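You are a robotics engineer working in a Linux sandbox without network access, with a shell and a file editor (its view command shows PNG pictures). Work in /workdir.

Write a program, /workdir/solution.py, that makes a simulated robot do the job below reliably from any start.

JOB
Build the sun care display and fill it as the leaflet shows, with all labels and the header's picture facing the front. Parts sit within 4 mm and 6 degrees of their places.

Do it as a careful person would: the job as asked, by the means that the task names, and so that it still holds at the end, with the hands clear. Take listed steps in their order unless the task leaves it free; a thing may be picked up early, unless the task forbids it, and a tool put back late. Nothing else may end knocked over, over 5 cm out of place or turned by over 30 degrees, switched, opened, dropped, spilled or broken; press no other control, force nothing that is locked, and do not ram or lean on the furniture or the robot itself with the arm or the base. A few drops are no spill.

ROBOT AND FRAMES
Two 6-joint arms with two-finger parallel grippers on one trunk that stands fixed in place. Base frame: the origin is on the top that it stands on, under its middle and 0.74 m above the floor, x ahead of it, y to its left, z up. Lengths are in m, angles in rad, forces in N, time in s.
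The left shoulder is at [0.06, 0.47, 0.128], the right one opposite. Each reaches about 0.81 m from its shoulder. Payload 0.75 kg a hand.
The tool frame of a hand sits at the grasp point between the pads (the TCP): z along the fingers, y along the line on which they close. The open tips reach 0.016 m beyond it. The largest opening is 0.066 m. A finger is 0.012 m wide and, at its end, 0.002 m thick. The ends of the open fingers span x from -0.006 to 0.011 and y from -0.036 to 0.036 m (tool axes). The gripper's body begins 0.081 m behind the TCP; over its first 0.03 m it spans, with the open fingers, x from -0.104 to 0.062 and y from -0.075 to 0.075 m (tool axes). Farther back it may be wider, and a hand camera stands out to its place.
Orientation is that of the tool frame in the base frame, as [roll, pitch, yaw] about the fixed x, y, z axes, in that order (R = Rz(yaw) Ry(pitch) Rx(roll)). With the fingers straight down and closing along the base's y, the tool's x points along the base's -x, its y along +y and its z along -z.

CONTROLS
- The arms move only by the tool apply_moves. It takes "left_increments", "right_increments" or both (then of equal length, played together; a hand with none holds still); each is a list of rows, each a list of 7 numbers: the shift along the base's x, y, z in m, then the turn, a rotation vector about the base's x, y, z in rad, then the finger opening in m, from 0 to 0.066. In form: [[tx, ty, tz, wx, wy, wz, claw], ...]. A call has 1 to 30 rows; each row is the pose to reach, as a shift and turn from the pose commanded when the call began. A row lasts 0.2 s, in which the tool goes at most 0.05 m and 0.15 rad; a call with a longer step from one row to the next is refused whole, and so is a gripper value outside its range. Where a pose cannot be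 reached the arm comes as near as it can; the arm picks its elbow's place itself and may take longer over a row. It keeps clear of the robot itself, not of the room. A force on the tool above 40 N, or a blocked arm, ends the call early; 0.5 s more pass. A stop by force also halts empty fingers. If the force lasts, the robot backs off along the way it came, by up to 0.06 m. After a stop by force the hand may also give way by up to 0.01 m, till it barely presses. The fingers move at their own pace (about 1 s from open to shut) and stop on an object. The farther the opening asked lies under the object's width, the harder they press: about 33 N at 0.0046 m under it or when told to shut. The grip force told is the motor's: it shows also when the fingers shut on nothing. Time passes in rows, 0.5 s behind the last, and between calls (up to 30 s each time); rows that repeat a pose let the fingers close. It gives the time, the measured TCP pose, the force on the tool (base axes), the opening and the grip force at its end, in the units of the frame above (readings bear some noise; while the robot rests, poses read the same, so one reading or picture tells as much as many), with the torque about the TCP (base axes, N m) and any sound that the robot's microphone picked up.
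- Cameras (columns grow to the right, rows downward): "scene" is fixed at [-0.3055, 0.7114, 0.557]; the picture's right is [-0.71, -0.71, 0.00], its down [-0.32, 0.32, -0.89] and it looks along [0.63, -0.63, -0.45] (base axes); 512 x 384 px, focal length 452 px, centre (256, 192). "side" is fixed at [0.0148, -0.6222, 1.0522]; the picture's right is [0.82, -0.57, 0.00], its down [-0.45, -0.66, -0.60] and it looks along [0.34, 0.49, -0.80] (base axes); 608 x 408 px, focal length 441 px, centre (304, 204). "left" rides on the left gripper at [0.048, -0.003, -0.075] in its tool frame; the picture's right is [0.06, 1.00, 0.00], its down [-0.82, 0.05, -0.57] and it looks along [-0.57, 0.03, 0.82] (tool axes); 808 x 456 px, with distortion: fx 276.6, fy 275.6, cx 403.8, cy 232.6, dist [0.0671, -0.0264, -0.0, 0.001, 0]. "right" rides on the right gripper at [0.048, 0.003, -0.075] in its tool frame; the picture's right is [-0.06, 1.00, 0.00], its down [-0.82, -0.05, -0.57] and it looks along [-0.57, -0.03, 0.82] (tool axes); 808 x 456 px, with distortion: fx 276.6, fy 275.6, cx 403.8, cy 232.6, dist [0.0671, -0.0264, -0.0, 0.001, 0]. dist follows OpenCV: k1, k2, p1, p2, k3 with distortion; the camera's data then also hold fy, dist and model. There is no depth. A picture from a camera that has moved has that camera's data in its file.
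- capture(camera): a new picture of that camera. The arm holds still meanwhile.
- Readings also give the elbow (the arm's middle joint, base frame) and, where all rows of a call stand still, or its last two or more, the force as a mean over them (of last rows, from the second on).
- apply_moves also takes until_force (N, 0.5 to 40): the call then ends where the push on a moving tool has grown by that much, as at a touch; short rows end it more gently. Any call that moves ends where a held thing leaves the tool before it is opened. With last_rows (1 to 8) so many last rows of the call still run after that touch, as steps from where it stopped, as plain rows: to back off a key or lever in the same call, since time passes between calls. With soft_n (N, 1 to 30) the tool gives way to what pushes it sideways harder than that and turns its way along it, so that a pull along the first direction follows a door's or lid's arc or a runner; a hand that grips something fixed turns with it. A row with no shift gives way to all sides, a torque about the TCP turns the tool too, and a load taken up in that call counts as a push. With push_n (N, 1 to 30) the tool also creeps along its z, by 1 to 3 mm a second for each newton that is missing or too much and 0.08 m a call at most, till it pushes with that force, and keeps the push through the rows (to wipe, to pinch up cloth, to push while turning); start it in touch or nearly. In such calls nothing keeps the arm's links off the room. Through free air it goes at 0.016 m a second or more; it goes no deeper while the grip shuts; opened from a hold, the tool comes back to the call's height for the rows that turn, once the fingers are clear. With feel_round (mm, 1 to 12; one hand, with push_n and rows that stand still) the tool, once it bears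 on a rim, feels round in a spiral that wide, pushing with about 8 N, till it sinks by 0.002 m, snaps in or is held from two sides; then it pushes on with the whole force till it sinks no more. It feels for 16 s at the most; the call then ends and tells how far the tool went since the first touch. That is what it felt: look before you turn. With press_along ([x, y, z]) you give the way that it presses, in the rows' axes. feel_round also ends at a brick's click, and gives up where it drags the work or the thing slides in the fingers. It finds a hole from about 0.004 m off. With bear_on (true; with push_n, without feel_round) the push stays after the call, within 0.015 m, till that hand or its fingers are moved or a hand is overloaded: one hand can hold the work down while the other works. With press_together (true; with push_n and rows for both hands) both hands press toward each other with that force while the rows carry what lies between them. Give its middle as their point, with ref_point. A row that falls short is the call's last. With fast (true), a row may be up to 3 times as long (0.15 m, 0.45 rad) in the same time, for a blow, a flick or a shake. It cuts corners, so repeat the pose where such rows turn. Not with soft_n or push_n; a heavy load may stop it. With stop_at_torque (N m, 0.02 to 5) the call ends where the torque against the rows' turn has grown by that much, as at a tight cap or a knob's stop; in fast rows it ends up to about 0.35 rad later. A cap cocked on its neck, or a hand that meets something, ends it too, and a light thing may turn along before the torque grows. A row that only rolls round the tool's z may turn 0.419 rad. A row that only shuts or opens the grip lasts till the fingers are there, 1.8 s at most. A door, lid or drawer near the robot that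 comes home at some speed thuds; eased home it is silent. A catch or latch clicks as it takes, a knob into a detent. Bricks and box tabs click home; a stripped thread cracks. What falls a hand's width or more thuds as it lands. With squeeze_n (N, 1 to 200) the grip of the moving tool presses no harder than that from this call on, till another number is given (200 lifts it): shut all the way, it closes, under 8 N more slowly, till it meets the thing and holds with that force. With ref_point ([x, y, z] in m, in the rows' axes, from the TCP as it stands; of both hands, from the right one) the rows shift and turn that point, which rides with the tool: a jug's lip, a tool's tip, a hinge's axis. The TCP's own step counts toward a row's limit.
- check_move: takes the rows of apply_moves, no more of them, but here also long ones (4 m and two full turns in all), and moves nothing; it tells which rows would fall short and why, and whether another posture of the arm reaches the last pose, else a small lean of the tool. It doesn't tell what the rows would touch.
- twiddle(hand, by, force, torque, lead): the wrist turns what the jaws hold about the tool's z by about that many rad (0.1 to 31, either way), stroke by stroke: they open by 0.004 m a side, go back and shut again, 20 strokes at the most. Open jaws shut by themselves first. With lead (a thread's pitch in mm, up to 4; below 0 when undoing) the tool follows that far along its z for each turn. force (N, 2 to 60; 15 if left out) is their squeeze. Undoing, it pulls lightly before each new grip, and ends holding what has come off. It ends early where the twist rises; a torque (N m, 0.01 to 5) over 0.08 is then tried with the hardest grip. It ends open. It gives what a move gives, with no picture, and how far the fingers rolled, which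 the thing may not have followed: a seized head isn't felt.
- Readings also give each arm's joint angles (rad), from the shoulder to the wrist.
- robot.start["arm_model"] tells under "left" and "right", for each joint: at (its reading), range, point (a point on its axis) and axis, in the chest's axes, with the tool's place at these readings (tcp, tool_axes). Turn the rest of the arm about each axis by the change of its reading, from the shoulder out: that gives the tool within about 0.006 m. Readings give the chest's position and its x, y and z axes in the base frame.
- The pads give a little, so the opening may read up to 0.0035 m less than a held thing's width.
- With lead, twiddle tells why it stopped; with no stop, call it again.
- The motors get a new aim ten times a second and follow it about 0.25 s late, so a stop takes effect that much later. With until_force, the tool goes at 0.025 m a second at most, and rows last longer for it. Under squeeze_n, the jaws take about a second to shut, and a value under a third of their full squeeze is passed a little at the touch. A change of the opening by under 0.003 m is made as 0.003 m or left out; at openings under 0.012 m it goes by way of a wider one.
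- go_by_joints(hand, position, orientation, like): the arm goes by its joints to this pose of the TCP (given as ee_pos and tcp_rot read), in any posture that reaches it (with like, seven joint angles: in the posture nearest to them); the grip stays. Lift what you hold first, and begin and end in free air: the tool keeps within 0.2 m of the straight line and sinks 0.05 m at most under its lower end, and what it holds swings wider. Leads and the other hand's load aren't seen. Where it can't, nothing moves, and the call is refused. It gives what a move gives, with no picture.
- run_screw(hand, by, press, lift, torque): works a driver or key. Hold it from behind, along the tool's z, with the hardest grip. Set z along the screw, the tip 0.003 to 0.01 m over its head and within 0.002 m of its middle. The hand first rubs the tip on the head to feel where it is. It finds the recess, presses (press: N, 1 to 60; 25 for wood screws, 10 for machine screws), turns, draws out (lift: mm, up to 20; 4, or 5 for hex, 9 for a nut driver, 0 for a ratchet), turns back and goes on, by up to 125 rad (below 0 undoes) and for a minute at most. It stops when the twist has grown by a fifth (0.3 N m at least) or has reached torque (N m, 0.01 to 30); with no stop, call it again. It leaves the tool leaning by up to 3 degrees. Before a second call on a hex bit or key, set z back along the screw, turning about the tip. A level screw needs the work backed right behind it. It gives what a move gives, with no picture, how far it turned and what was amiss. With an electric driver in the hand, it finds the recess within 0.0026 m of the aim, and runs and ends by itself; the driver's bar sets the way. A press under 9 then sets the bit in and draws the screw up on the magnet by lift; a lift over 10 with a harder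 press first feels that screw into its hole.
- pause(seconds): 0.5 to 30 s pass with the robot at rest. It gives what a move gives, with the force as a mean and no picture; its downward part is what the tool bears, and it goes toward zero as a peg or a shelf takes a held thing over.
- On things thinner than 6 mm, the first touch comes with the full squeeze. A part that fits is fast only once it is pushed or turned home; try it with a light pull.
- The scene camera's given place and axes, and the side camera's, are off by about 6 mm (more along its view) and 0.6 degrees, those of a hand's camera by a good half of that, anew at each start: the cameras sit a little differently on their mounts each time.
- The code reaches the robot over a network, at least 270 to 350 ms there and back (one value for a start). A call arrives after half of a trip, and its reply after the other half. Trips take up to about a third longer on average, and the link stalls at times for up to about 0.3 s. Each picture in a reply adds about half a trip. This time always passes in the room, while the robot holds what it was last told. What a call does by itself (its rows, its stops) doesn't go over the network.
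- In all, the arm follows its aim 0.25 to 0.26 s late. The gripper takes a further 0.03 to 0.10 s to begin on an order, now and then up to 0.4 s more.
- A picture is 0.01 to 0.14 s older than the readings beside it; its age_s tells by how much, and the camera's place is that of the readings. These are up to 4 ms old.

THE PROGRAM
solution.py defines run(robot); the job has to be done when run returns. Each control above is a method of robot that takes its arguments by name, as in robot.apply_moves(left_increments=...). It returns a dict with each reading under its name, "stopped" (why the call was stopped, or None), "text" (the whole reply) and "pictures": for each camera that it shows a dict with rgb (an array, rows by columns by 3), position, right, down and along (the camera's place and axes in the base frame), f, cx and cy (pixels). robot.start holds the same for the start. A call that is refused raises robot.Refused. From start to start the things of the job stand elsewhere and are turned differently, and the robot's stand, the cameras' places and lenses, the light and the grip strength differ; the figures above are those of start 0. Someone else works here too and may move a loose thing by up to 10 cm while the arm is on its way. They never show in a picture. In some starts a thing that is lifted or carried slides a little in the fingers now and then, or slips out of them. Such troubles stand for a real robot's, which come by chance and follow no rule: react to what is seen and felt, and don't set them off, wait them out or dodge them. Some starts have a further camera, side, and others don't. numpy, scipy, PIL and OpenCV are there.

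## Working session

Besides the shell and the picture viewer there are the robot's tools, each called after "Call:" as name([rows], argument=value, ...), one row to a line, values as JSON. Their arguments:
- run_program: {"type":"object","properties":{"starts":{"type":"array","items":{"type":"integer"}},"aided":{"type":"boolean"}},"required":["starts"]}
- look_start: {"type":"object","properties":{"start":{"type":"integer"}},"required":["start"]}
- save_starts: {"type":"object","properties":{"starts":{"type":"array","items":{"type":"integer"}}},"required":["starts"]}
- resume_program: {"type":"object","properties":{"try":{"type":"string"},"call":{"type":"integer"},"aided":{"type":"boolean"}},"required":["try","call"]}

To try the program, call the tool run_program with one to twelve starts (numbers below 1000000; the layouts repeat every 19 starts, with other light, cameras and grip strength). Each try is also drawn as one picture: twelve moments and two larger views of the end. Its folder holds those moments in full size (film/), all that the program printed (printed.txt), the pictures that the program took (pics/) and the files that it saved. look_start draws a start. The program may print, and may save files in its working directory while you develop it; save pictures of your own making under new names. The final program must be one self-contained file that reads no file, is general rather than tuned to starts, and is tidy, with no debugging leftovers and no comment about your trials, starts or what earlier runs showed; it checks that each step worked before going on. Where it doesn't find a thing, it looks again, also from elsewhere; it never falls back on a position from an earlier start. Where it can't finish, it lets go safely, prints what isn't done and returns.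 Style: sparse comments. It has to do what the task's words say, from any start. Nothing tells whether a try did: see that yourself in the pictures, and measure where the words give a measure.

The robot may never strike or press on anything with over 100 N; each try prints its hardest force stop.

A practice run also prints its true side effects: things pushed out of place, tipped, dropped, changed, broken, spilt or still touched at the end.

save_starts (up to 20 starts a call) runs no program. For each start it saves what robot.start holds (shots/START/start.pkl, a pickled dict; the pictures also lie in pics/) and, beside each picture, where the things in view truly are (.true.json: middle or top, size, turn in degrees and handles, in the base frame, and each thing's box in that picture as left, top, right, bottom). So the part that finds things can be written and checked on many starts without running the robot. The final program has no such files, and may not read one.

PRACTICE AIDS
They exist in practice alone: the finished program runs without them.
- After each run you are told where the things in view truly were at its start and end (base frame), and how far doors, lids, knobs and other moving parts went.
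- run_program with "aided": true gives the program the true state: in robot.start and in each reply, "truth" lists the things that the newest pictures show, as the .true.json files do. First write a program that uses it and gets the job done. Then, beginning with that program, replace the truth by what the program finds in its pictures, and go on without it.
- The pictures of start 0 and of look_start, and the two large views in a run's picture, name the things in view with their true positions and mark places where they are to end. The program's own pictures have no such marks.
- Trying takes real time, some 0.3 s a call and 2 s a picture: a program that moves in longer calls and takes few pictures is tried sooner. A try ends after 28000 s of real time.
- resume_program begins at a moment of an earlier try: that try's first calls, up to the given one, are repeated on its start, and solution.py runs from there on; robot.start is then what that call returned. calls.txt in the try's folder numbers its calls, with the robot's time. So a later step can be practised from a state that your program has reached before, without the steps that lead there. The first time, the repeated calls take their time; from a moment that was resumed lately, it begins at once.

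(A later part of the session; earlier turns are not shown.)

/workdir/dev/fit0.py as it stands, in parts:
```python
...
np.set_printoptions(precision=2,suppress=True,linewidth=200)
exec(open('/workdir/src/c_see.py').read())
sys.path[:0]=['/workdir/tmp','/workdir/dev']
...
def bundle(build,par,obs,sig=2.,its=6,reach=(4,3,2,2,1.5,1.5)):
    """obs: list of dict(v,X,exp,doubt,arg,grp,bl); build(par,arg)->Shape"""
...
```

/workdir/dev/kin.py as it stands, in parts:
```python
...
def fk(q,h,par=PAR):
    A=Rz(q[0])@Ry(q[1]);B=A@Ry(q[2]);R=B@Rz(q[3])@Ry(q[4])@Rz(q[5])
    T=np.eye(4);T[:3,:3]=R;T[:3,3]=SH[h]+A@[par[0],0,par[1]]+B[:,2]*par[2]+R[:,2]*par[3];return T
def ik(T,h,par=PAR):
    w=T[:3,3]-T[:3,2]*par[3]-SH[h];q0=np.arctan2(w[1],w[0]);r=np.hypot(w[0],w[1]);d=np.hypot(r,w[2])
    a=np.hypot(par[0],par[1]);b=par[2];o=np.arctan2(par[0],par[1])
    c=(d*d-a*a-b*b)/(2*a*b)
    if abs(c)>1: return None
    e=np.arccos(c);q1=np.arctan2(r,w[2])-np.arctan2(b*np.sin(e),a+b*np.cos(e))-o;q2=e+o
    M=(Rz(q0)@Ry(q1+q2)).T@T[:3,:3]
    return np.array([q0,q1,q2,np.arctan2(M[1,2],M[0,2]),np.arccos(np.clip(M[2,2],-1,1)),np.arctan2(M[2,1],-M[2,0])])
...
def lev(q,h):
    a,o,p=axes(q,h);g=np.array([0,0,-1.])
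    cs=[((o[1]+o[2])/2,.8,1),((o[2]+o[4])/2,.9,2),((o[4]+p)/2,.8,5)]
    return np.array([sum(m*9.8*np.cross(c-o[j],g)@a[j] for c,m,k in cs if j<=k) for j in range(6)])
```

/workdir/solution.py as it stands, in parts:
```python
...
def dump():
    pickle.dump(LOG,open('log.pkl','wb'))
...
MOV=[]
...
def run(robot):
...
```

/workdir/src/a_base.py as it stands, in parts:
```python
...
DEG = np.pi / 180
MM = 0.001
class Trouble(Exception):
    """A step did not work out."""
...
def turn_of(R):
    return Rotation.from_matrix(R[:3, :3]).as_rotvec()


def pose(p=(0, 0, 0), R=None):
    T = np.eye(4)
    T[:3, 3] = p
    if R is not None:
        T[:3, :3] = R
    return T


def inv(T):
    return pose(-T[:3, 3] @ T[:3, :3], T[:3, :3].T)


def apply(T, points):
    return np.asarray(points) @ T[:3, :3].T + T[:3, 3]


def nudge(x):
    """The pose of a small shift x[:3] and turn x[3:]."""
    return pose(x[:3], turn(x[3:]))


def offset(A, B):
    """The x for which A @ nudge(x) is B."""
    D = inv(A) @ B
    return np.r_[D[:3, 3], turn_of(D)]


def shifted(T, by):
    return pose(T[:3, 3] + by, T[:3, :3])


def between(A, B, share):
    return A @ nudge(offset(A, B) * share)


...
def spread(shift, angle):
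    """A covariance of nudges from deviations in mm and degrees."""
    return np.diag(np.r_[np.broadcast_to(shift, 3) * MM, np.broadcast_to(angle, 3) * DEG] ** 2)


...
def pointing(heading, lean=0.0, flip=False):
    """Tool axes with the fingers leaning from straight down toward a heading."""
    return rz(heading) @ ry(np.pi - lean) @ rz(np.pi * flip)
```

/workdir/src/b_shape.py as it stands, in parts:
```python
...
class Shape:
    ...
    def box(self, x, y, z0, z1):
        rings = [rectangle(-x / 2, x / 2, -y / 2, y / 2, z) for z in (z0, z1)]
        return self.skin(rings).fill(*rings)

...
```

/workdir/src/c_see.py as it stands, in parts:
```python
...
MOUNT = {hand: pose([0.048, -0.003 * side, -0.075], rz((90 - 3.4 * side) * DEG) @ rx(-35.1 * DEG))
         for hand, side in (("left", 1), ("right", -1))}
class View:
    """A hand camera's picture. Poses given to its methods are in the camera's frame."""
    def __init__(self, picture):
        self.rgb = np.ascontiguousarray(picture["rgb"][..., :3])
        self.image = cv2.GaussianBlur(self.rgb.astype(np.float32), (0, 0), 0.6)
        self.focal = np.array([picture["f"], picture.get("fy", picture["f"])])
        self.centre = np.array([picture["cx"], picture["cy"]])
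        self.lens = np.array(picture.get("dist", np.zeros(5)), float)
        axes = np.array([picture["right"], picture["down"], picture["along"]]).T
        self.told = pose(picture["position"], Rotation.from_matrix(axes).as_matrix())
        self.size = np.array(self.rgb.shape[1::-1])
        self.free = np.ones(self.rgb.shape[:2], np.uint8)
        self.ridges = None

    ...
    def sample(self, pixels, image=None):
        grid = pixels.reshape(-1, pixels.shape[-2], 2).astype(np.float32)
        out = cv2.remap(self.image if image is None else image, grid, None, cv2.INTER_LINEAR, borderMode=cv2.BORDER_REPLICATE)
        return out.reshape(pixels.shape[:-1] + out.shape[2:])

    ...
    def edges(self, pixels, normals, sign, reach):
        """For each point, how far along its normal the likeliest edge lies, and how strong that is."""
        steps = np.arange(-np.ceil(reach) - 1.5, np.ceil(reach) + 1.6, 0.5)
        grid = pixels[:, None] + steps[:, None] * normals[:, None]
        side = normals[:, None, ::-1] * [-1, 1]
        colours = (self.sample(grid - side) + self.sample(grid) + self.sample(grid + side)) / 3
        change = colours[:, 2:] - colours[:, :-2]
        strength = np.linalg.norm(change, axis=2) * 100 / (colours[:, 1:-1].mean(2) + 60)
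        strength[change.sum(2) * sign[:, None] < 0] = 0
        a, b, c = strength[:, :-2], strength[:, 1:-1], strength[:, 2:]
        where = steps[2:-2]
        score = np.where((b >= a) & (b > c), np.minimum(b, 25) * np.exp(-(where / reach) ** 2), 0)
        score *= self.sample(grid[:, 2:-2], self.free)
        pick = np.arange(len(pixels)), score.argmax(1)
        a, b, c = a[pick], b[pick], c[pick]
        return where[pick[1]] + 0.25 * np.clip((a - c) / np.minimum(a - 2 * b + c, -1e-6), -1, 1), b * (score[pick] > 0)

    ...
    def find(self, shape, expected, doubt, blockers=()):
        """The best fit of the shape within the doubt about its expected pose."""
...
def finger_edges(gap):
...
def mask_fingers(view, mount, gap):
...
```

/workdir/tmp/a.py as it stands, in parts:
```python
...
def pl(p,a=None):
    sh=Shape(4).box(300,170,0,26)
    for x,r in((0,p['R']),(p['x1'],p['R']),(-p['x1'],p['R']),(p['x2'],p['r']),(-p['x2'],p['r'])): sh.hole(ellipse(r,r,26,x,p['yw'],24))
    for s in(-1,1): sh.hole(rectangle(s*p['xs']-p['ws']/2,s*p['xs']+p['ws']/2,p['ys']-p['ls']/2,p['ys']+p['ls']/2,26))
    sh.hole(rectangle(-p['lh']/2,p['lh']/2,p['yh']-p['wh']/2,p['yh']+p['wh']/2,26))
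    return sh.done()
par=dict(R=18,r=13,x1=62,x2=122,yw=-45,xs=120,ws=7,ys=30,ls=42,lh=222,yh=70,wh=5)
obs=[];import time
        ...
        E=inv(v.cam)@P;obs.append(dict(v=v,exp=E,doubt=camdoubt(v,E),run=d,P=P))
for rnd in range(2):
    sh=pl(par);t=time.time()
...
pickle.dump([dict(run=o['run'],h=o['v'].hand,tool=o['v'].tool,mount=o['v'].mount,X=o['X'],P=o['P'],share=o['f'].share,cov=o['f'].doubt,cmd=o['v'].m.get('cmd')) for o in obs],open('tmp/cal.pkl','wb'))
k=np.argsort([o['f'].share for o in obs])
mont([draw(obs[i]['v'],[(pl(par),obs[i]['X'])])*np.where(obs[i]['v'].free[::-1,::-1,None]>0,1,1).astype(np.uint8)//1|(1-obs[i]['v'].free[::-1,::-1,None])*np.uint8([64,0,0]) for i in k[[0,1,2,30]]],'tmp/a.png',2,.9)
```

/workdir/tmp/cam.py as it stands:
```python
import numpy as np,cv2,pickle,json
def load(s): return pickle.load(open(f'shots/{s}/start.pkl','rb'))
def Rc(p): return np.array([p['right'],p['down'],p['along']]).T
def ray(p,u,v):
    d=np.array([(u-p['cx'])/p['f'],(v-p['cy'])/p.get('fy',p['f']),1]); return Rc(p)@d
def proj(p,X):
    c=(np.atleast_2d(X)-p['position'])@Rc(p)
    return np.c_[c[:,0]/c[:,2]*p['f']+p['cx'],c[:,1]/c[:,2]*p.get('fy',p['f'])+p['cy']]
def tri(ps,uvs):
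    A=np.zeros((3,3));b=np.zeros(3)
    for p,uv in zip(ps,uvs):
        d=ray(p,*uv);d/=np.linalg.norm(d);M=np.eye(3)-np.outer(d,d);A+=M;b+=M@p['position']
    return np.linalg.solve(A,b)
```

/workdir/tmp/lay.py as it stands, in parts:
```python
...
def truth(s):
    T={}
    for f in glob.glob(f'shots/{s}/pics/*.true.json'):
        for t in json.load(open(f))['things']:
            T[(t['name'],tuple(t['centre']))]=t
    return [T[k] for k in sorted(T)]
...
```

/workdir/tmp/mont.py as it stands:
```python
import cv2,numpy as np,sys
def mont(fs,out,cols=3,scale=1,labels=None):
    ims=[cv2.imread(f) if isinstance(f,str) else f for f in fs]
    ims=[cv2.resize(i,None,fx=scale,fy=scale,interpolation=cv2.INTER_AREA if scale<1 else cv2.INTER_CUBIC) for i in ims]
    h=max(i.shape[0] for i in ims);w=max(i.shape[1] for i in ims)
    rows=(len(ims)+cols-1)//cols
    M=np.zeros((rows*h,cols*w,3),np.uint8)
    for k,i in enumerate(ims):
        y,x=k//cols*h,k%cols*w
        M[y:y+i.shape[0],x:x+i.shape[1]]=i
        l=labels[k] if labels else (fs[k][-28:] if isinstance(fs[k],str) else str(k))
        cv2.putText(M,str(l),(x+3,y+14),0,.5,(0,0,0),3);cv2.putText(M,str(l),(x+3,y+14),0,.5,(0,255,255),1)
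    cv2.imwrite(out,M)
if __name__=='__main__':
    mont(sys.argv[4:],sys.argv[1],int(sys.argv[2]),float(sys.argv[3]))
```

View /workdir/tmp/a.png

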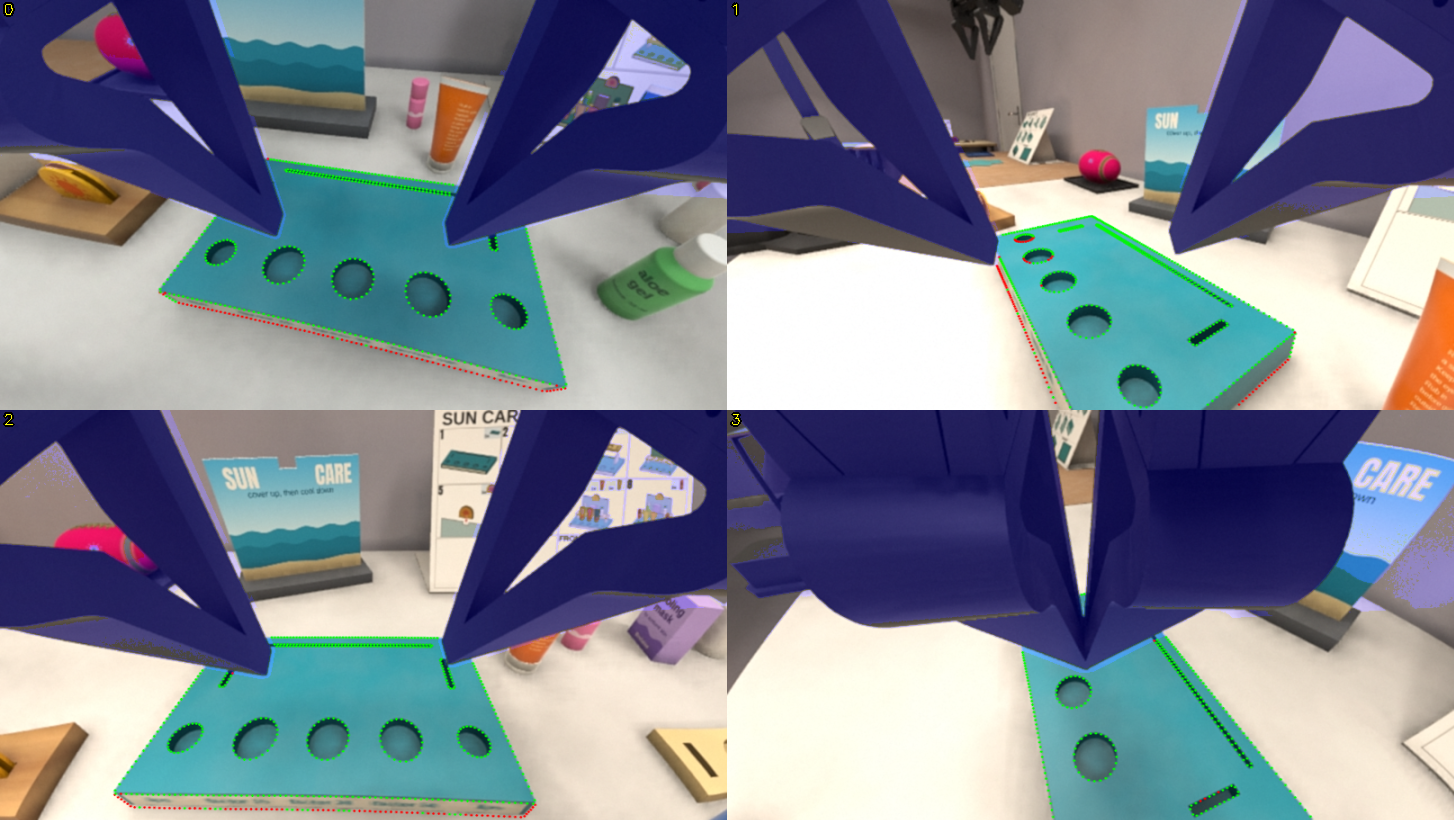

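```bash
cd /workdir; python3 - <<'E'
s=open('src/c_see.py').read()
s=s.replace("strength = np.linalg.norm(change, axis=2) * 100 / (colours[:, 1:-1].mean(2) + 60)","strength = np.linalg.norm(change, axis=2) * 100 / (colours.mean((1, 2))[:, None] + 60)")
open('src/c_see.py','w').write(s)
s=open('tmp/a.py').read()
s=s.replace("par=dict(R=18,r=13,x1=62,x2=122,yw=-45,xs=120,ws=7,ys=30,ls=42,lh=222,yh=70,wh=5)","par=dict(R=18,r=13,x1=62,x2=122,yw=-44,xs=118,ws=7,ys=28,ls=41,lh=222,yh=70,wh=5,X=300,Y=170,H=26)").replace("range(2)","range(1,2)").replace("box(300,170,0,26)","box(300,p['Y'],26-p['H'],26)")
s=s[:s.index('k=np.argsort')]+'''
for gam in(1.5,2.2):
    for o in obs: v=o['v'];v.image=cv2.GaussianBlur((255*(v.rgb/255)**gam).astype(np.float32),(0,0),.6)
    bundle(pl,par,obs,5,4,(2,1.5))
'''
open('tmp/a.py','w').write(s)
E
python3 tmp/a.py | tail -3
cat > tmp/b.py <<'E'
exec(open('dev/fit0.py').read())
import kin
from scipy.optimize import least_squares
C=pickle.load(open('tmp/cal.pkl','rb'))
for run in('runs/003_start8','runs/003_start4'):
  for h in MOUNT:
    D=[c for c in C if c['run']==run and c['h']==h]
    print(run,h);E=[];Q=[]
    for c in D:
        Tt=c['P']@inv(c['X'])@inv(c['mount']);q=kin.ik(c['tool'],h);qt=kin.ik(Tt,h);c['q']=q;c['Tt']=Tt
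        if run[-1]=='8': print(np.degrees(q).round(),(Tt[:3,3]-c['tool'][:3,3])*1e3,np.degrees(turn_of(Tt@inv(c['tool']))),'dq',np.degrees(qt-q),'G',kin.lev(q,h)[1:5])
    def f(x,mode):
        r=[]
        for c in D:
            q=c['q'];G=kin.lev(q,h);e=x[:6]+x[12:18]*G*(mode>0)+x[18:24]*np.tanh(G/[1,1,1,.03,.03,1])*(mode>1)
            if mode>2: e=e+x[24:30]*np.sin(q)+x[30:36]*np.cos(q)
            r.append(offset(kin.fk(q+e,h)@nudge(x[6:12]),c['Tt'])*[1e3,1e3,1e3,180/np.pi*3,180/np.pi*3,180/np.pi*3])
        return np.r_[np.concatenate(r),x[6:12]*[300,300,300,200,200,200],x*10]
    for mode in range(4):
        r=least_squares(f,np.zeros(36),args=(mode,));print(' mode',mode,'res',r.fun[:6*len(D)].reshape(-1,6).std(0)/[1,1,1,3,3,3],'off',np.degrees(r.x[:6]),'k',np.degrees(r.x[13:17]),'b',np.degrees(r.x[19:23]),'m',r.x[6:9]*1e3)
E
python3 tmp/b.py
```

```text
rms 0.191 26663 R=17.95(0.01) r=12.86(0.01) x1=62.02(0.01) x2=122.09(0.02) yw=-43.71(0.01) xs=118.15(0.01) ws=6.56(0.02) ys=28.28(0.03) ls=40.51(0.05) lh=221.05(0.10) yh=70.24(0.01) wh=4.38(0.01) X=300.00(5.00) Y=170.07(0.02) H=23.23(0.09)
rms 0.182 26909 R=18.02(0.01) r=12.94(0.01) x1=62.02(0.01) x2=122.07(0.02) yw=-43.75(0.01) xs=118.10(0.01) ws=6.83(0.02) ys=28.21(0.03) ls=40.82(0.05) lh=221.21(0.10) yh=70.15(0.01) wh=4.71(0.01) X=300.00(5.00) Y=170.18(0.02) H=23.13(0.09)
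rms 0.181 26902 R=18.11(0.01) r=13.03(0.01) x1=62.00(0.01) x2=122.02(0.02) yw=-43.80(0.01) xs=118.04(0.01) ws=7.13(0.02) ys=28.14(0.03) ls=41.13(0.05) lh=221.37(0.10) yh=70.06(0.01) wh=5.07(0.01) X=300.00(5.00) Y=170.31(0.02) H=23.06(0.08)
runs/003_start8 left
[ -56.   41.   23.   -3.  107. -162.] [-0.71 -2.16  0.23] [-1.51  0.61  0.17] dq [ 0.31 -1.55  3.04 -1.36 -2.43 -0.31] G [8.4  3.42 0.03 0.13]
[ -56.   40.   31.   -4.  101. -157.] [-1.31 -2.31  0.21] [-1.57  0.57  0.37] dq [ 0.23 -1.23  2.38 -1.3  -2.17 -0.4 ] G [8.49 3.58 0.05 0.1 ]
[-74.  44.  38.  20.  98. -88.] [-1.71 -2.15 -3.21] [-1.37  0.84 -0.1 ] dq [ 0.18 -0.93  2.07 -1.3  -2.12 -0.64] G [ 8.8   3.63 -0.27  0.01]
[-70.  44.  34.   7. 102. -77.] [-1.71 -2.49 -1.97] [-1.49  0.86  0.19] dq [ 0.22 -1.04  2.2  -1.39 -2.23 -0.48] G [ 8.77  3.59 -0.09 -0.01]
[-67.  44.  27.   4. 105. -45.] [-1.76 -2.98 -1.34] [-1.59  0.71  0.07] dq [ 0.17 -1.47  3.04 -1.36 -2.72 -0.48] G [ 8.74  3.54 -0.06  0.05]
[-66.  -6. 109.  -2.  46. -35.] [-0.81 -1.76  1.03] [-1.7   0.94  0.99] dq [ 0.24 -0.38  0.66 -1.37 -1.48 -0.42] G [4.55 3.98 0.02 0.4 ]
[-60.  35.  38.  -1. 108. -28.] [-1.67 -3.24 -0.91] [-1.7   0.63  0.26] dq [ 0.2  -0.93  1.85 -1.45 -2.08 -0.41] G [ 8.08  3.5   0.01 -0.01]
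[-65.  27.  63.   1.  81.  -0.] [-2.52 -2.98 -0.67] [-1.6   0.9   0.68] dq [ 0.14 -0.48  1.02 -1.41 -1.61 -0.52] G [ 7.69  3.79 -0.01  0.11]
[-62.  40.  34.  -0. 110.   9.] [-1.88 -3.17 -1.17] [-1.57  0.83  0.3 ] dq [ 0.22 -0.83  1.72 -1.55 -1.9  -0.47] G [ 8.36  3.47  0.   -0.06]
[-55.  30.  60.  -1.  91.  16.] [-1.8  -2.95 -0.43] [-1.7   0.76  0.8 ] dq [ 0.28 -0.5   0.94 -1.6  -1.41 -0.46] G [ 7.79  3.66  0.01 -0.02]
[-48.   5.  85. -10.  79.  35.] [-2.06 -3.12  1.69] [-1.83  0.47  0.93] dq [ 0.16 -0.61  0.78 -1.47 -1.33 -0.55] G [5.58 3.82 0.13 0.14]
[-61.  46.  31.  -3. 102.  38.] [-1.46 -2.9  -0.54] [-1.5   1.02  0.44] dq [ 0.31 -0.69  1.48 -1.63 -1.63 -0.39] G [8.87 3.59 0.04 0.01]
[-40.  -3. 108. -26.  55.  53.] [ 0.55 -1.03  3.2 ] [-1.71  0.23  1.54] dq [ 0.33 -0.67  0.74 -1.54 -1.25 -0.31] G [4.73 3.84 0.28 0.22]
[-51.  21.  68. -10.  86.  55.] [-0.91 -2.83  0.62] [-1.71  0.93  0.88] dq [ 0.42 -0.33  0.67 -1.77 -1.15 -0.29] G [7.07 3.74 0.14 0.06]
[-59.  41.  25.   1. 117.  60.] [-0.42 -2.7  -0.79] [-1.64  1.09  0.03] dq [ 0.5  -0.76  1.56 -1.97 -1.63 -0.33] G [ 8.29  3.31 -0.01 -0.03]
[-52.   6. 103. -19.  39. 132.] [ 0.83 -0.35  2.65] [-1.36  0.63  1.54] dq [ 0.19 -0.43  0.49 -1.01 -0.99 -0.88] G [5.72 3.9  0.15 0.38]
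[-52.   5. 104. -19.  39. 132.] [0.75 0.06 2.77] [-1.42  0.59  1.54] dq [ 0.22 -0.52  0.59 -1.04 -1.05 -0.83] G [5.64 3.92 0.15 0.39]
 mode 0 res [0.57 0.43 1.   0.12 0.15 0.06] off [ 0.29 -0.38  0.61 -1.51 -1.13 -0.38] k [0. 0. 0. 0.] b [0. 0. 0. 0.] m [ 0.03 -0.16  0.68]
 mode 1 res [0.42 0.37 0.46 0.11 0.14 0.06] off [ 0.27 -1.11  0.79 -1.48 -1.15 -0.43] k [ 0.08 -0.01  0.57 -0.12] b [0. 0. 0. 0.] m [-0.15 -0.14  1.19]
 mode 2 res [0.41 0.38 0.46 0.11 0.14 0.06] off [ 0.27 -0.54  0.43 -1.48 -1.16 -0.43] k [ 0.08 -0.03  0.45 -0.16] b [-0.57  0.41  0.02  0.01] m [-0.15 -0.14  1.18]
 mode 3 res [0.29 0.36 0.41 0.11 0.11 0.04] off [-0.35 -0.92  0.43 -0.92 -1.22 -0.44] k [ 0.31  0.02 -1.47  0.05] b [-0.95  0.4  -0.03 -0.  ] m [-0.31 -0.14  1.51]
runs/003_start8 right
[  55.   43.   34.   11.   98. -152.] [-1.17  1.38 -0.89] [-0.46 -1.2  -2.78] dq [ 0.72 -1.04  1.96 -1.59 -1.76  2.92] G [ 8.75  3.64 -0.14  0.07]
[ 53.  31.  60.  -0.  91. -98.] [-0.63  1.69 -0.54] [-0.42 -1.71 -2.16] dq [ 0.77 -0.31  0.62 -1.5  -0.95  3.  ] G [ 7.9   3.63  0.   -0.04]
[ 53.  33.  49.   9.  97. -70.] [ 1.13  2.27 -1.01] [-0.81 -0.68 -2.48] dq [ 0.47  0.62 -0.97 -1.1   0.19  2.85] G [ 8.01  3.65 -0.12  0.02]
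[ 38.   2. 100.  27.  63. -60.] [-0.66 -0.29 -1.49] [-1.01  0.09 -1.68] dq [ 0.64 -0.17  0.17 -1.52 -0.45  2.79] G [ 5.29  3.81 -0.31  0.16]
[ 53.  23.  61.   0.  98. -57.] [0.75 2.12 0.04] [-0.53 -1.31 -2.36] dq [ 0.63  0.24 -0.39 -1.29 -0.18  2.85] G [ 7.16  3.63 -0.   -0.03]
[ 42.  14.  74.  12.  86. -53.] [ 0.58  0.76 -1.26] [-0.91 -0.7  -2.28] dq [ 0.65 -0.07  0.18 -1.44 -0.6   2.83] G [ 6.47  3.75 -0.17  0.08]
[ 44.  -3. 109.  22.  55. -48.] [-0.39  0.21 -0.18] [-0.57 -0.04 -1.53] dq [ 0.62 -0.15  0.03 -1.38 -0.36  2.71] G [ 4.71  3.8  -0.24  0.22]
[ 60.  41.  41.  -1. 101. -42.] [-1.35  3.03  0.34] [-0.23 -1.67 -2.37] dq [ 0.81  0.05 -0.15 -1.4  -0.42  3.02] G [ 8.59  3.59  0.02 -0.05]
[ 58.  -8. 102.   2.  68.  -4.] [0.74 1.38 1.64] [ 0.37 -0.67 -1.84] dq [ 0.6  -0.17 -0.01 -1.21 -0.56  2.66] G [ 4.28  3.9  -0.03  0.24]
[57. 15. 71.  0. 94.  6.] [1.09 1.73 0.22] [ 0.03 -1.36 -2.32] dq [ 0.53 -0.11  0.13 -1.17 -0.76  2.78] G [ 6.49  3.67 -0.    0.  ]
[64.  3. 95. -4. 69. 19.] [0.24 2.3  2.12] [ 0.74 -0.83 -1.78] dq [ 0.58 -0.18  0.   -1.09 -0.65  2.64] G [5.35 3.83 0.05 0.18]
[ 63.  33.  39.   1. 107.  51.] [-0.44  2.32  0.66] [ 0.23 -1.43 -2.76] dq [ 0.64 -0.35  0.48 -1.26 -0.99  3.04] G [ 7.94  3.51 -0.01  0.  ]
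[ 76.  16.  72. -16.  88.  71.] [0.15 3.21 3.04] [ 1.51 -1.34 -1.88] dq [ 0.56 -0.18 -0.04 -1.15 -0.81  2.74] G [6.61 3.72 0.21 0.05]
[ 60.  43.  36.   5. 102.  77.] [-1.28  2.51 -0.4 ] [-0.03 -1.62 -2.63] dq [ 0.77 -0.75  1.38 -1.45 -1.61  3.04] G [ 8.7   3.6  -0.06 -0.01]
[ 68.  43.  35.  -6. 102.  96.] [-1.09  2.59  0.96] [ 0.77 -1.78 -2.48] dq [ 0.71 -0.72  1.25 -1.36 -1.54  3.11] G [ 8.71  3.59  0.08 -0.01]
[ 37.  -2. 105.  32.  58. 147.] [ 1.44 -0.29 -2.22] [-0.95  0.63 -1.84] dq [ 0.38  0.25 -0.23 -1.41 -0.25  2.91] G [ 4.85  3.86 -0.34  0.19]
[ 37.  -4. 106.  33.  58. 147.] [ 1.14 -0.34 -2.27] [-0.93  0.61 -1.83] dq [ 0.41  0.17 -0.12 -1.42 -0.35  2.91] G [ 4.7   3.87 -0.35  0.2 ]
 mode 0 res [0.58 0.66 0.56 0.18 0.13 0.11] off [ 0.68 -0.02  0.15 -1.44 -0.74  2.93] k [0. 0. 0. 0.] b [0. 0. 0. 0.] m [-0.04  0.4  -0.88]
 mode 1 res [0.55 0.62 0.54 0.2  0.11 0.12] off [ 0.68 -0.03  1.38 -1.42 -0.74  2.94] k [-0.   -0.33  0.4   0.18] b [0. 0. 0. 0.] m [-0.09  0.37 -0.68]
 mode 2 res [0.56 0.61 0.55 0.2  0.11 0.12] off [ 0.68 -0.02  0.78 -1.42 -0.75  2.94] k [-0.01 -0.38  0.37  0.3 ] b [ 0.    0.78  0.01 -0.01] m [-0.1   0.37 -0.69]
 mode 3 res [0.45 0.58 0.52 0.18 0.1  0.06] off [-0.38 -1.5   0.35 -2.02  0.23  2.98] k [ 0.47 -0.11 -0.43 -0.78] b [-1.49  0.35  0.01  0.03] m [-0.23  0.38  1.15]
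runs/003_start4 left
 mode 0 res [0.44 0.53 0.56 0.17 0.09 0.04] off [ 0.13  0.35 -0.66 -0.09  0.56  0.59] k [0. 0. 0. 0.] b [0. 0. 0. 0.] m [-0.24  0.27 -0.73]
 mode 1 res [0.41 0.49 0.5  0.17 0.1  0.04] off [ 0.14  0.56 -1.96 -0.11  0.54  0.6 ] k [-0.03  0.36 -0.23 -0.18] b [0. 0. 0. 0.] m [-0.22  0.31 -0.96]
 mode 2 res [0.39 0.48 0.5  0.17 0.1  0.04] off [ 0.14  0.27 -1.11 -0.11  0.54  0.6 ] k [-0.02  0.42 -0.43 -0.33] b [ 0.28 -1.07  0.04  0.01] m [-0.21  0.31 -0.94]
 mode 3 res [0.33 0.39 0.49 0.16 0.1  0.04] off [ 1.27 -0.15 -1.01 -0.45 -0.39  0.58] k [ 0.04  0.2  -0.18 -0.04] b [-0.15 -0.99  0.01  0.04] m [-0.15  0.34 -1.36]
runs/003_start4 right
 mode 0 res [0.52 0.38 0.25 0.11 0.08 0.07] off [ 0.85  0.11  0.22 -1.36 -2.01 -1.81] k [0. 0. 0. 0.] b [0. 0. 0. 0.] m [-0.47  1.12 -1.04]
 mode 1 res [0.49 0.35 0.26 0.11 0.09 0.08] off [ 0.85  0.13  0.25 -1.35 -2.06 -1.8 ] k [ 0.   -0.01 -0.49 -0.  ] b [0. 0. 0. 0.] m [-0.17  1.09 -1.11]
 mode 2 res [0.49 0.35 0.26 0.11 0.09 0.07] off [ 0.85  0.07  0.13 -1.36 -2.22 -1.8 ] k [-0.   -0.03 -0.38 -0.05] b [ 0.07  0.18 -0.03  0.17] m [-0.12  1.09 -1.1 ]
 mode 3 res [0.31 0.33 0.2  0.12 0.08 0.05] off [-1.25  0.06  0.14 -0.64 -2.34 -1.74] k [ 0.05 -0.02  0.72 -0.61] b [ 0.05  0.16 -0.02  0.28] m [ 0.12  0.95 -1.03]
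```

```bash
cd /workdir
python3 - <<'E'
s=open('src/c_see.py').read()
s=s.replace("""        self.focal =""","""        self.light = cv2.GaussianBlur((self.rgb / np.float32(255)) ** np.float32(2.1) * 255, (0, 0), 0.6)
        self.focal =""",1)
s=s.replace("colours = (self.sample(grid - side) + self.sample(grid) + self.sample(grid + side)) / 3","colours = sum(self.sample(grid + k * side, self.light) for k in (-1, 0, 1)) / 3")
s=s.replace("strength = np.linalg.norm(change, axis=2) * 100 / (colours.mean((1, 2))[:, None] + 60)","strength = np.linalg.norm(change, axis=2) * 40 / (colours.mean((1, 2))[:, None] + 12) ** 0.9")
open('src/c_see.py','w').write(s)
E
cat > tmp/a.py <<'E'
import sys;sys.path.insert(0,'tmp')
from cam import *
np.set_printoptions(precision=3,suppress=True)
# mast: planes through the axis seen from two starts
def plane(s,a,b):
    p=load(s)['pictures']['side'];n=np.cross(ray(p,*a),ray(p,*b));return n/np.linalg.norm(n),p['position']
n1,p1=plane(3,(1572-1216,300),(1740-1216,65));n2,p2=plane(10,(180,222),(92,108));n3,p3=plane(5,(826-608,545-408),(758-608,412-408))
for z in(.05,.2,.4,.6): print(z,np.linalg.lstsq(np.array([n1,n2,n3])[:,:2],[n@p-n[2]*z for n,p in((n1,p1),(n2,p2),(n3,p3))],rcond=None)[:2])
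E
python3 tmp/a.py
cat > src/e_arm.py <<'E'
# ---------------------------------------------------------------- arms

SIDE = {"left": 1, "right": -1}
UPPER, ELBOW_OUT, FORE, HAND = 0.3, 0.0597, 0.2999, 0.1997
LOW = np.array([-2.9, -1.2, 0.5, -2.2, 0.25, -2.98])
HIGH = np.array([2.9, 1.18, 2.75, 2.2, 2.13, 2.98])
OPEN = 0.066


def frames(q, shoulder):
    """Tool poses, elbows and wrists for rows of joint angles."""
    q = np.atleast_2d(q)
    c, s, zero = np.cos(q), np.sin(q), np.zeros(len(q))

    def about(axis, j):
        rows = ([c[:, j], zero, s[:, j], zero, zero + 1, zero, -s[:, j], zero, c[:, j]] if axis == "y" else
                [c[:, j], -s[:, j], zero, s[:, j], c[:, j], zero, zero, zero, zero + 1])
        return np.stack(rows, 1).reshape(-1, 3, 3)

    upper = about("z", 0) @ about("y", 1)
    fore = upper @ about("y", 2)
    elbow = shoulder + upper @ [ELBOW_OUT, 0, UPPER]
    wrist = elbow + fore[:, :, 2] * FORE
    T = np.tile(np.eye(4), (len(q), 1, 1))
    T[:, :3, :3] = fore @ about("z", 3) @ about("y", 4) @ about("z", 5)
    T[:, :3, 3] = wrist + T[:, :3, 2] * HAND
    return T, elbow, wrist


def angles(T, shoulder):
    """Joint angles for tool poses, with the elbow up; NaN where out of reach."""
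    w = T[..., :3, 3] - T[..., :3, 2] * HAND - shoulder
    waist, out = np.arctan2(w[..., 1], w[..., 0]), np.hypot(w[..., 0], w[..., 1])
    a, bend = np.hypot(ELBOW_OUT, UPPER), np.arctan2(ELBOW_OUT, UPPER)
    cos = (out ** 2 + w[..., 2] ** 2 - a * a - FORE ** 2) / (2 * a * FORE)
    e = np.arccos(np.where(np.abs(cos) <= 1, cos, np.nan))
    lift = np.arctan2(out, w[..., 2]) - np.arctan2(FORE * np.sin(e), a + FORE * np.cos(e)) - bend
    pitch = lift + e + bend
    c0, s0, c1, s1 = np.cos(waist), np.sin(waist), np.cos(pitch), np.sin(pitch)
    fore = np.stack([np.stack([c0 * c1, s0 * c1, -s1], -1), np.stack([-s0, c0, 0 * c0], -1),
                     np.stack([c0 * s1, s0 * s1, c1], -1)], -2)
    M = fore @ T[..., :3, :3]
    return np.stack([waist, lift, e + bend, np.arctan2(M[..., 1, 2], M[..., 0, 2]),
                     np.arccos(np.clip(M[..., 2, 2], -1, 1)), np.arctan2(M[..., 2, 1], -M[..., 2, 0])], -1)


def within(q):
    return ((q >= LOW) & (q <= HIGH)).all(-1)


class Arm:
    """One arm, steered in its joints so that their sag and friction can be made up for."""

    def __init__(self, robot, hand):
        self.robot, self.hand, self.side = robot, hand, SIDE[hand]
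        self.shoulder = np.array(robot.start["arm_model"][hand]["point"][1]) + robot.start["chest position"]
        self.error = np.zeros(6)
        self.mount = MOUNT[hand]
        self.aim, self.jaw, self.load = None, OPEN, None
        self.way = np.zeros(6)
        self.drag = np.array([2.5, 18.5, 7.0, 1.5, 4.5, 3.0]) * 1e-3
        self.droop = np.zeros(6)
        self.read(robot.start)

    def read(self, reply):
        T = pose(reply[self.hand + "_ee_pos"], Rotation.from_euler("xyz", reply[self.hand + "_tcp_rot"]).as_matrix())
        self.reading = angles(T, self.shoulder)
        self.gap = reply[self.hand + "_finger_gap"]

    @property
    def q(self):
        return self.reading + self.error

    @property
    def tool(self):
        return self.pose_at(self.q)

    def pose_at(self, q):
        return frames(q, self.shoulder)[0][0]

    def solve(self, T):
        q = angles(T, self.shoulder)
        return q if within(q).all() else None

    def command(self, q, way):
        """What to ask of the joints so that they come to rest at q when turning these ways."""
        T, elbow, wrist = (v[0] for v in frames(q, self.shoulder))
        out = np.array([np.cos(q[0]), np.sin(q[0]), 0])
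        e, w, t = ((p - self.shoulder) @ out for p in (elbow, wrist, T[:3, 3]))
        weight = 3.9 * e + 4.4 * (e + w) + 3.9 * (w + t), 4.4 * (w - e) + 3.9 * (w + t - 2 * e)
        sag = np.array([0, 2.8 * weight[0], 2.4 * weight[1], 0, 0, 0]) * 1e-3 + self.droop
        drag = self.drag * [1, 0.66 + 0.045 * weight[0], 1, 1, 1, 1]
        return q - self.error - sag + drag * way

    def anchor(self):
        """Makes the commanded pose known, leaving the arm where it is."""
        self.aim, self.way = self.command(self.q, 0), np.zeros(6)
        T = self.pose_at(self.aim)
        like = np.insert(self.aim * [-self.side, 1, 1, -self.side, 1, -self.side], 2, 0)
        self.read(self.robot.go_by_joints(hand=self.hand, position=T[:3, 3].tolist(), like=like.tolist(),
                                          orientation=Rotation.from_matrix(T[:3, :3]).as_euler("xyz").tolist()))

    def play(self, aims, jaw=None, **options):
        """Runs joint commands as rows. Returns why they were cut short, or None."""
        if self.aim is None:
            self.anchor()
        self.jaw = self.jaw if jaw is None else float(np.clip(jaw, 0, OPEN))
        rows, last = [], self.aim
        for aim in aims:
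            step = offset(self.pose_at(last), self.pose_at(aim))
            n = int(max(np.linalg.norm(step[:3]) / 0.047, np.linalg.norm(step[3:]) / 0.143)) + 1
            rows += [last + (aim - last) * (k + 1) / n for k in range(n)]
            last = aim
        for first in range(0, len(rows), 30):
            part, start = rows[first:first + 30], self.pose_at(self.aim)
            moves = [[*map(float, T[:3, 3] - start[:3, 3]), *map(float, turn_of(T @ inv(start))), self.jaw]
                     for T in frames(part, self.shoulder)[0]]
            reply = self.robot.apply_moves(**{self.hand + "_increments": moves}, **options)
            self.read(reply)
            self.aim = part[-1]
            if reply["stopped"] or "out of reach" in reply["text"]:
                self.anchor()
                return reply["stopped"] or "out of reach"
        return None

    def follow(self, path, speed=1.0, jaw=None):
        """Goes through joint waypoints, easing in and out."""
        if self.aim is None:
            self.anchor()
        path = np.vstack([self.q, path])
        fine = np.vstack([np.linspace(a, b, 8, endpoint=False) for a, b in zip(path, path[1:])] + [path[-1]])
        T = frames(fine, self.shoulder)[0]
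        shift = np.linalg.norm(np.diff(T[:, :3, 3], axis=0), axis=1)
        angle = Rotation.from_matrix(T[1:, :3, :3] @ T[:-1, :3, :3].transpose(0, 2, 1)).magnitude()
        length = np.r_[0, np.cumsum(np.maximum(shift / 0.04, angle / 0.13))] / speed
        n = int(np.ceil(length[-1])) + 2
        pace = np.minimum(1, np.minimum(np.arange(n) + 0.7, np.arange(n)[::-1] + 0.35) / 2)
        marks = np.cumsum(pace) / pace.sum() * length[-1]
        rows = np.vstack([self.q, np.stack([np.interp(marks, length, fine[:, j]) for j in range(6)], 1)])
        aims = []
        for k in range(1, n + 1):
            coming = rows[min(k + 2, n)] - rows[max(min(k - 1, n - 4), 0)]
            self.way = np.where(np.abs(coming) > 0.0012, np.sign(coming), self.way)
            if k == 1:
                aims.append((self.aim + self.command(rows[0], self.way)) / 2)
            aims.append(self.command(rows[k], self.way))
        return self.play(aims, jaw)

    def line(self, T, speed=0.5, jaw=None):
        """Goes straight to a tool pose."""
        start = self.tool
        step = offset(start, T)
        n = int(np.linalg.norm(step[:3]) / 0.015 + np.linalg.norm(step[3:]) / 0.1) + 1
        path = angles(np.array([between(start, T, (k + 1) / n) for k in range(n)]), self.shoulder)
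        if np.isnan(path).any() or np.abs(np.diff(np.vstack([self.q, path]), axis=0)).max() > 1:
            raise Trouble("the way is out of reach")
        return self.follow(path, speed, jaw)

    def settle(self, T, point=(0, 0, 0), tolerance=(0.6, 0.6, 1.5), tries=5):
        """Corrects till a point of the tool is within so many mm, along the base's axes, of its place under T."""
        for _ in range(tries):
            miss = (apply(self.tool, point) - apply(T, point)) / MM / tolerance
            if max(np.hypot(*miss[:2]), abs(miss[2])) < 1 and np.linalg.norm(offset(self.tool, T)[3:]) < 1.0 * DEG:
                return True
            self.line(T, 0.3)
        return False

    def set_jaw(self, jaw, **options):
        if self.aim is None:
            self.anchor()
        return self.play([self.aim], jaw, **options)

    def look(self):
        picture = self.robot.capture(camera=self.hand)["pictures"][self.hand]
        view = View(picture)
        view.arm = self
        view.reading = angles(view.told @ inv(MOUNT[self.hand]), self.shoulder)
        view.camera = self.tool @ self.mount
        mask_fingers(view, self.mount, self.gap)
        return view


E
cat > dev/collect.py <<'E'
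import pickle,time
LOG=[];MOV=[]
class Spy:
    def __init__(s,r): s.r=r;s.start=r.start;s.Refused=r.Refused
    def __getattr__(s,n):
        def f(**k):
            m=getattr(s.r,n)(**k);s.last=m
            extra=[l for l in m['text'].split('\n') if not l.startswith(('left_','right_','t:','chest','taken')) and 'allow a turn' not in l]
            if extra and n!='check_move': print(n,extra)
            return m
        return f
def run(robot):
    R=Spy(robot);LOG.append(dict(robot.start))
    tr=robot.start['truth'];get=lambda n:[np.array(t['centre']) for t in tr if t['name'].startswith(n)]
    arms={h:Arm(R,h) for h in SIDE};c=get('display plinth')[0]
    def go(a,T,lift=.2):
        q=a.solve(T)
        if q is None: return False
        path=[]
        for U in(a.tool,T):
            u=a.solve(shifted(U,[0,0,max(0,lift-U[2,3])]))
            if u is not None: path.append(u)
        a.follow(path+[q]);MOV.append((a.hand,'far',q,a.q,a.aim,a.way));return True
    def snap(a,tag):
        v=a.look();m=dict(R.last);m.update(tag=tag,gap=a.gap,reading=a.reading);LOG.append(m)
    def around(a,p,tag,azs,d=.1,z=.15,lean=0):
        for az in azs:
            T=pose([p[0]-d*np.cos(az*DEG),p[1]-d*np.sin(az*DEG),z],pointing(az*DEG,lean*DEG))
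            w=apply(T,[[-.11,0,-.1],[0,0,0],[0,0,-.1]])
            if w[:,0].max()>c[0]+.17 and w[:,1].max()>c[1]-.12 or w[:,0].max()>c[0]+.27 or np.hypot(w[:,0],w[:,1]).min()<.16: continue
            if go(a,T): snap(a,tag)
    park=lambda a:a.follow([[.2*a.side,-.3,1.5,0,1.9,0]])
    for a in arms.values():
        v=View(robot.start['pictures'][a.hand]);a.mount=inv(v.find(finger_edges(a.gap),inv(a.mount),spread(3.5,.3)).X)
        a.line(shifted(a.tool,[-.02,.04*a.side,.05]));park(a)
    L,Rr=arms['left'],arms['right']
    for a in (L,Rr):
        for az,ln,dy in((-10,15,.06),(-50,0,.08),(-90,30,.16)):
            if go(a,pose([c[0]-.09*np.cos(az*DEG),c[1]+dy*a.side,.17],pointing(az*DEG*a.side,ln*DEG))): snap(a,'plinth')
        for k in range(6):
            T=shifted(a.tool,np.random.default_rng(k).normal(0,.002,3));a.line(T,.3);MOV.append((a.hand,'step',a.solve(T),a.q,a.aim,a.way))
        for dz in(-.02,-.02,.02,.02):
            T=shifted(a.tool,[0,0,dz]);a.line(T,.15);MOV.append((a.hand,'line',a.solve(T),a.q,a.aim,a.way))
        if a is L:
            s=get('shelf support');s=max(s,key=lambda p:p[1])
            around(L,s,'support',(-135,-90,-45,0),.07,.07,20)
            around(L,get('sun topper')[0],'topper',(-90,-45,0,45),.06,.095,15)
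            hd=get('header')[0]
            for p,az,ln in(([hd[0]-.17,hd[1]+.03,.2],0,35),([hd[0]-.12,hd[1]+.06,.24],-20,45),([hd[0]-.1,hd[1]+.2,.22],-60,30)):
                if go(L,pose(p,pointing(az*DEG,ln*DEG))): snap(L,'header')
            go(L,pose([.3,.25,.25],pointing(0,0)));park(L)
    around(Rr,get('display shelf')[0],'shelf',(0,45,90),.06,.15)
    for n in('yellow','orange','blue','green','white','cooling','lip'):
        for p in get(n): around(Rr,p,n,(-70,20,110),.075,.145,5)
    go(Rr,pose([.28,-.12,.25],pointing(90*DEG,45*DEG)))
    for az in(0,-90,90):
        if go(L,pose([.28,.1,.2],pointing(az*DEG,0))): snap(Rr,'hand');LOG[-1]['other']=L.reading
    for y in np.arange(-.2,.01,.05):
        print(y,end=' ')
        for z in(.1,.2,.3):
          for x in(.16,.08,0):
            T=pose([x,y,z],pointing(90*DEG,0));S=Rr.pose_at(Rr.aim);M=pose([.25,-.3,.3],pointing(90*DEG,0))
            if z!=.2 and x!=.08: continue
            t=R.check_move(right_increments=[[*map(float,U[:3,3]-S[:3,3]),*map(float,turn_of(U@inv(S))),.066] for U in(M,pose([x,-.3,z],M[:3,:3]),T)])['text']
            print((x,z),t.split('short by')[1][:8] if 'short by' in t else 'ok',end=' ')
        print()
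    pickle.dump(LOG,open('log.pkl','wb'));pickle.dump(MOV,open('mov.pkl','wb'))
E
cat src/a_base.py src/b_shape.py src/c_see.py src/e_arm.py dev/collect.py > solution.py
cat > dev/fake.py <<'E'
import pickle,json,glob,numpy as np
from scipy.spatial.transform import Rotation as Rot
import sys;sys.path.insert(0,'/workdir/tmp')
from lay import truth
class Fake:
    class Refused(Exception): pass
    def __init__(s,n):
        s.start=pickle.load(open(f'/workdir/shots/{n}/start.pkl','rb'));s.start['truth']=truth(n);s.m=dict(s.start);s.m['text']='';s.t=0;s.pics=0
    def go_by_joints(s,hand,position,orientation,like): s.m[hand+'_ee_pos']=position;s.m[hand+'_tcp_rot']=orientation;return s.m
    def apply_moves(s,**k):
        for h in('left','right'):
            r=k.get(h+'_increments')
            if r:
                r=np.array(r);assert len(r)<=30;p=np.vstack([np.zeros(7),r]);R=Rot.from_rotvec(p[:,3:6])
                assert np.linalg.norm(np.diff(p[:,:3],axis=0),axis=1).max()<=.05 and (R[1:]*R[:-1].inv()).magnitude().max()<=.15
                s.m[h+'_ee_pos']=s.m[h+'_ee_pos']+r[-1,:3];s.m[h+'_tcp_rot']=(R[-1]*Rot.from_euler('xyz',s.m[h+'_tcp_rot'])).as_euler('xyz');s.m[h+'_finger_gap']=r[-1,6];s.t+=len(r)*.2+.9
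        return s.m
    def capture(s,camera): s.pics+=1;return s.m
    def check_move(s,**k): return s.m
E
cd tmp; python3 -c "
import sys,os;sys.path.insert(0,'/workdir/dev');os.chdir('/workdir')
from fake import *
exec(open('solution.py').read())
pickle.dump=lambda *a:0
for n in(8,13):
    f=Fake(n);run(f);print(f.t,f.pics)
" | tail -3; rm -f /workdir/log.pkl /workdir/mov.pkl
```

```text
0.05 (array([ 0.025, -0.011]), array([0.]))
0.2 (array([-0.024, -0.013]), array([0.]))
0.4 (array([-0.089, -0.014]), array([0.]))
0.6 (array([-0.153, -0.016]), array([0.]))
-0.050000000000000044 (0.08, 0.1) ok (0.16, 0.2) ok (0.08, 0.2) ok (0, 0.2) ok (0.08, 0.3) ok 
-5.551115123125783e-17 (0.08, 0.1) ok (0.16, 0.2) ok (0.08, 0.2) ok (0, 0.2) ok (0.08, 0.3) ok 
265.40000000000003 44
```

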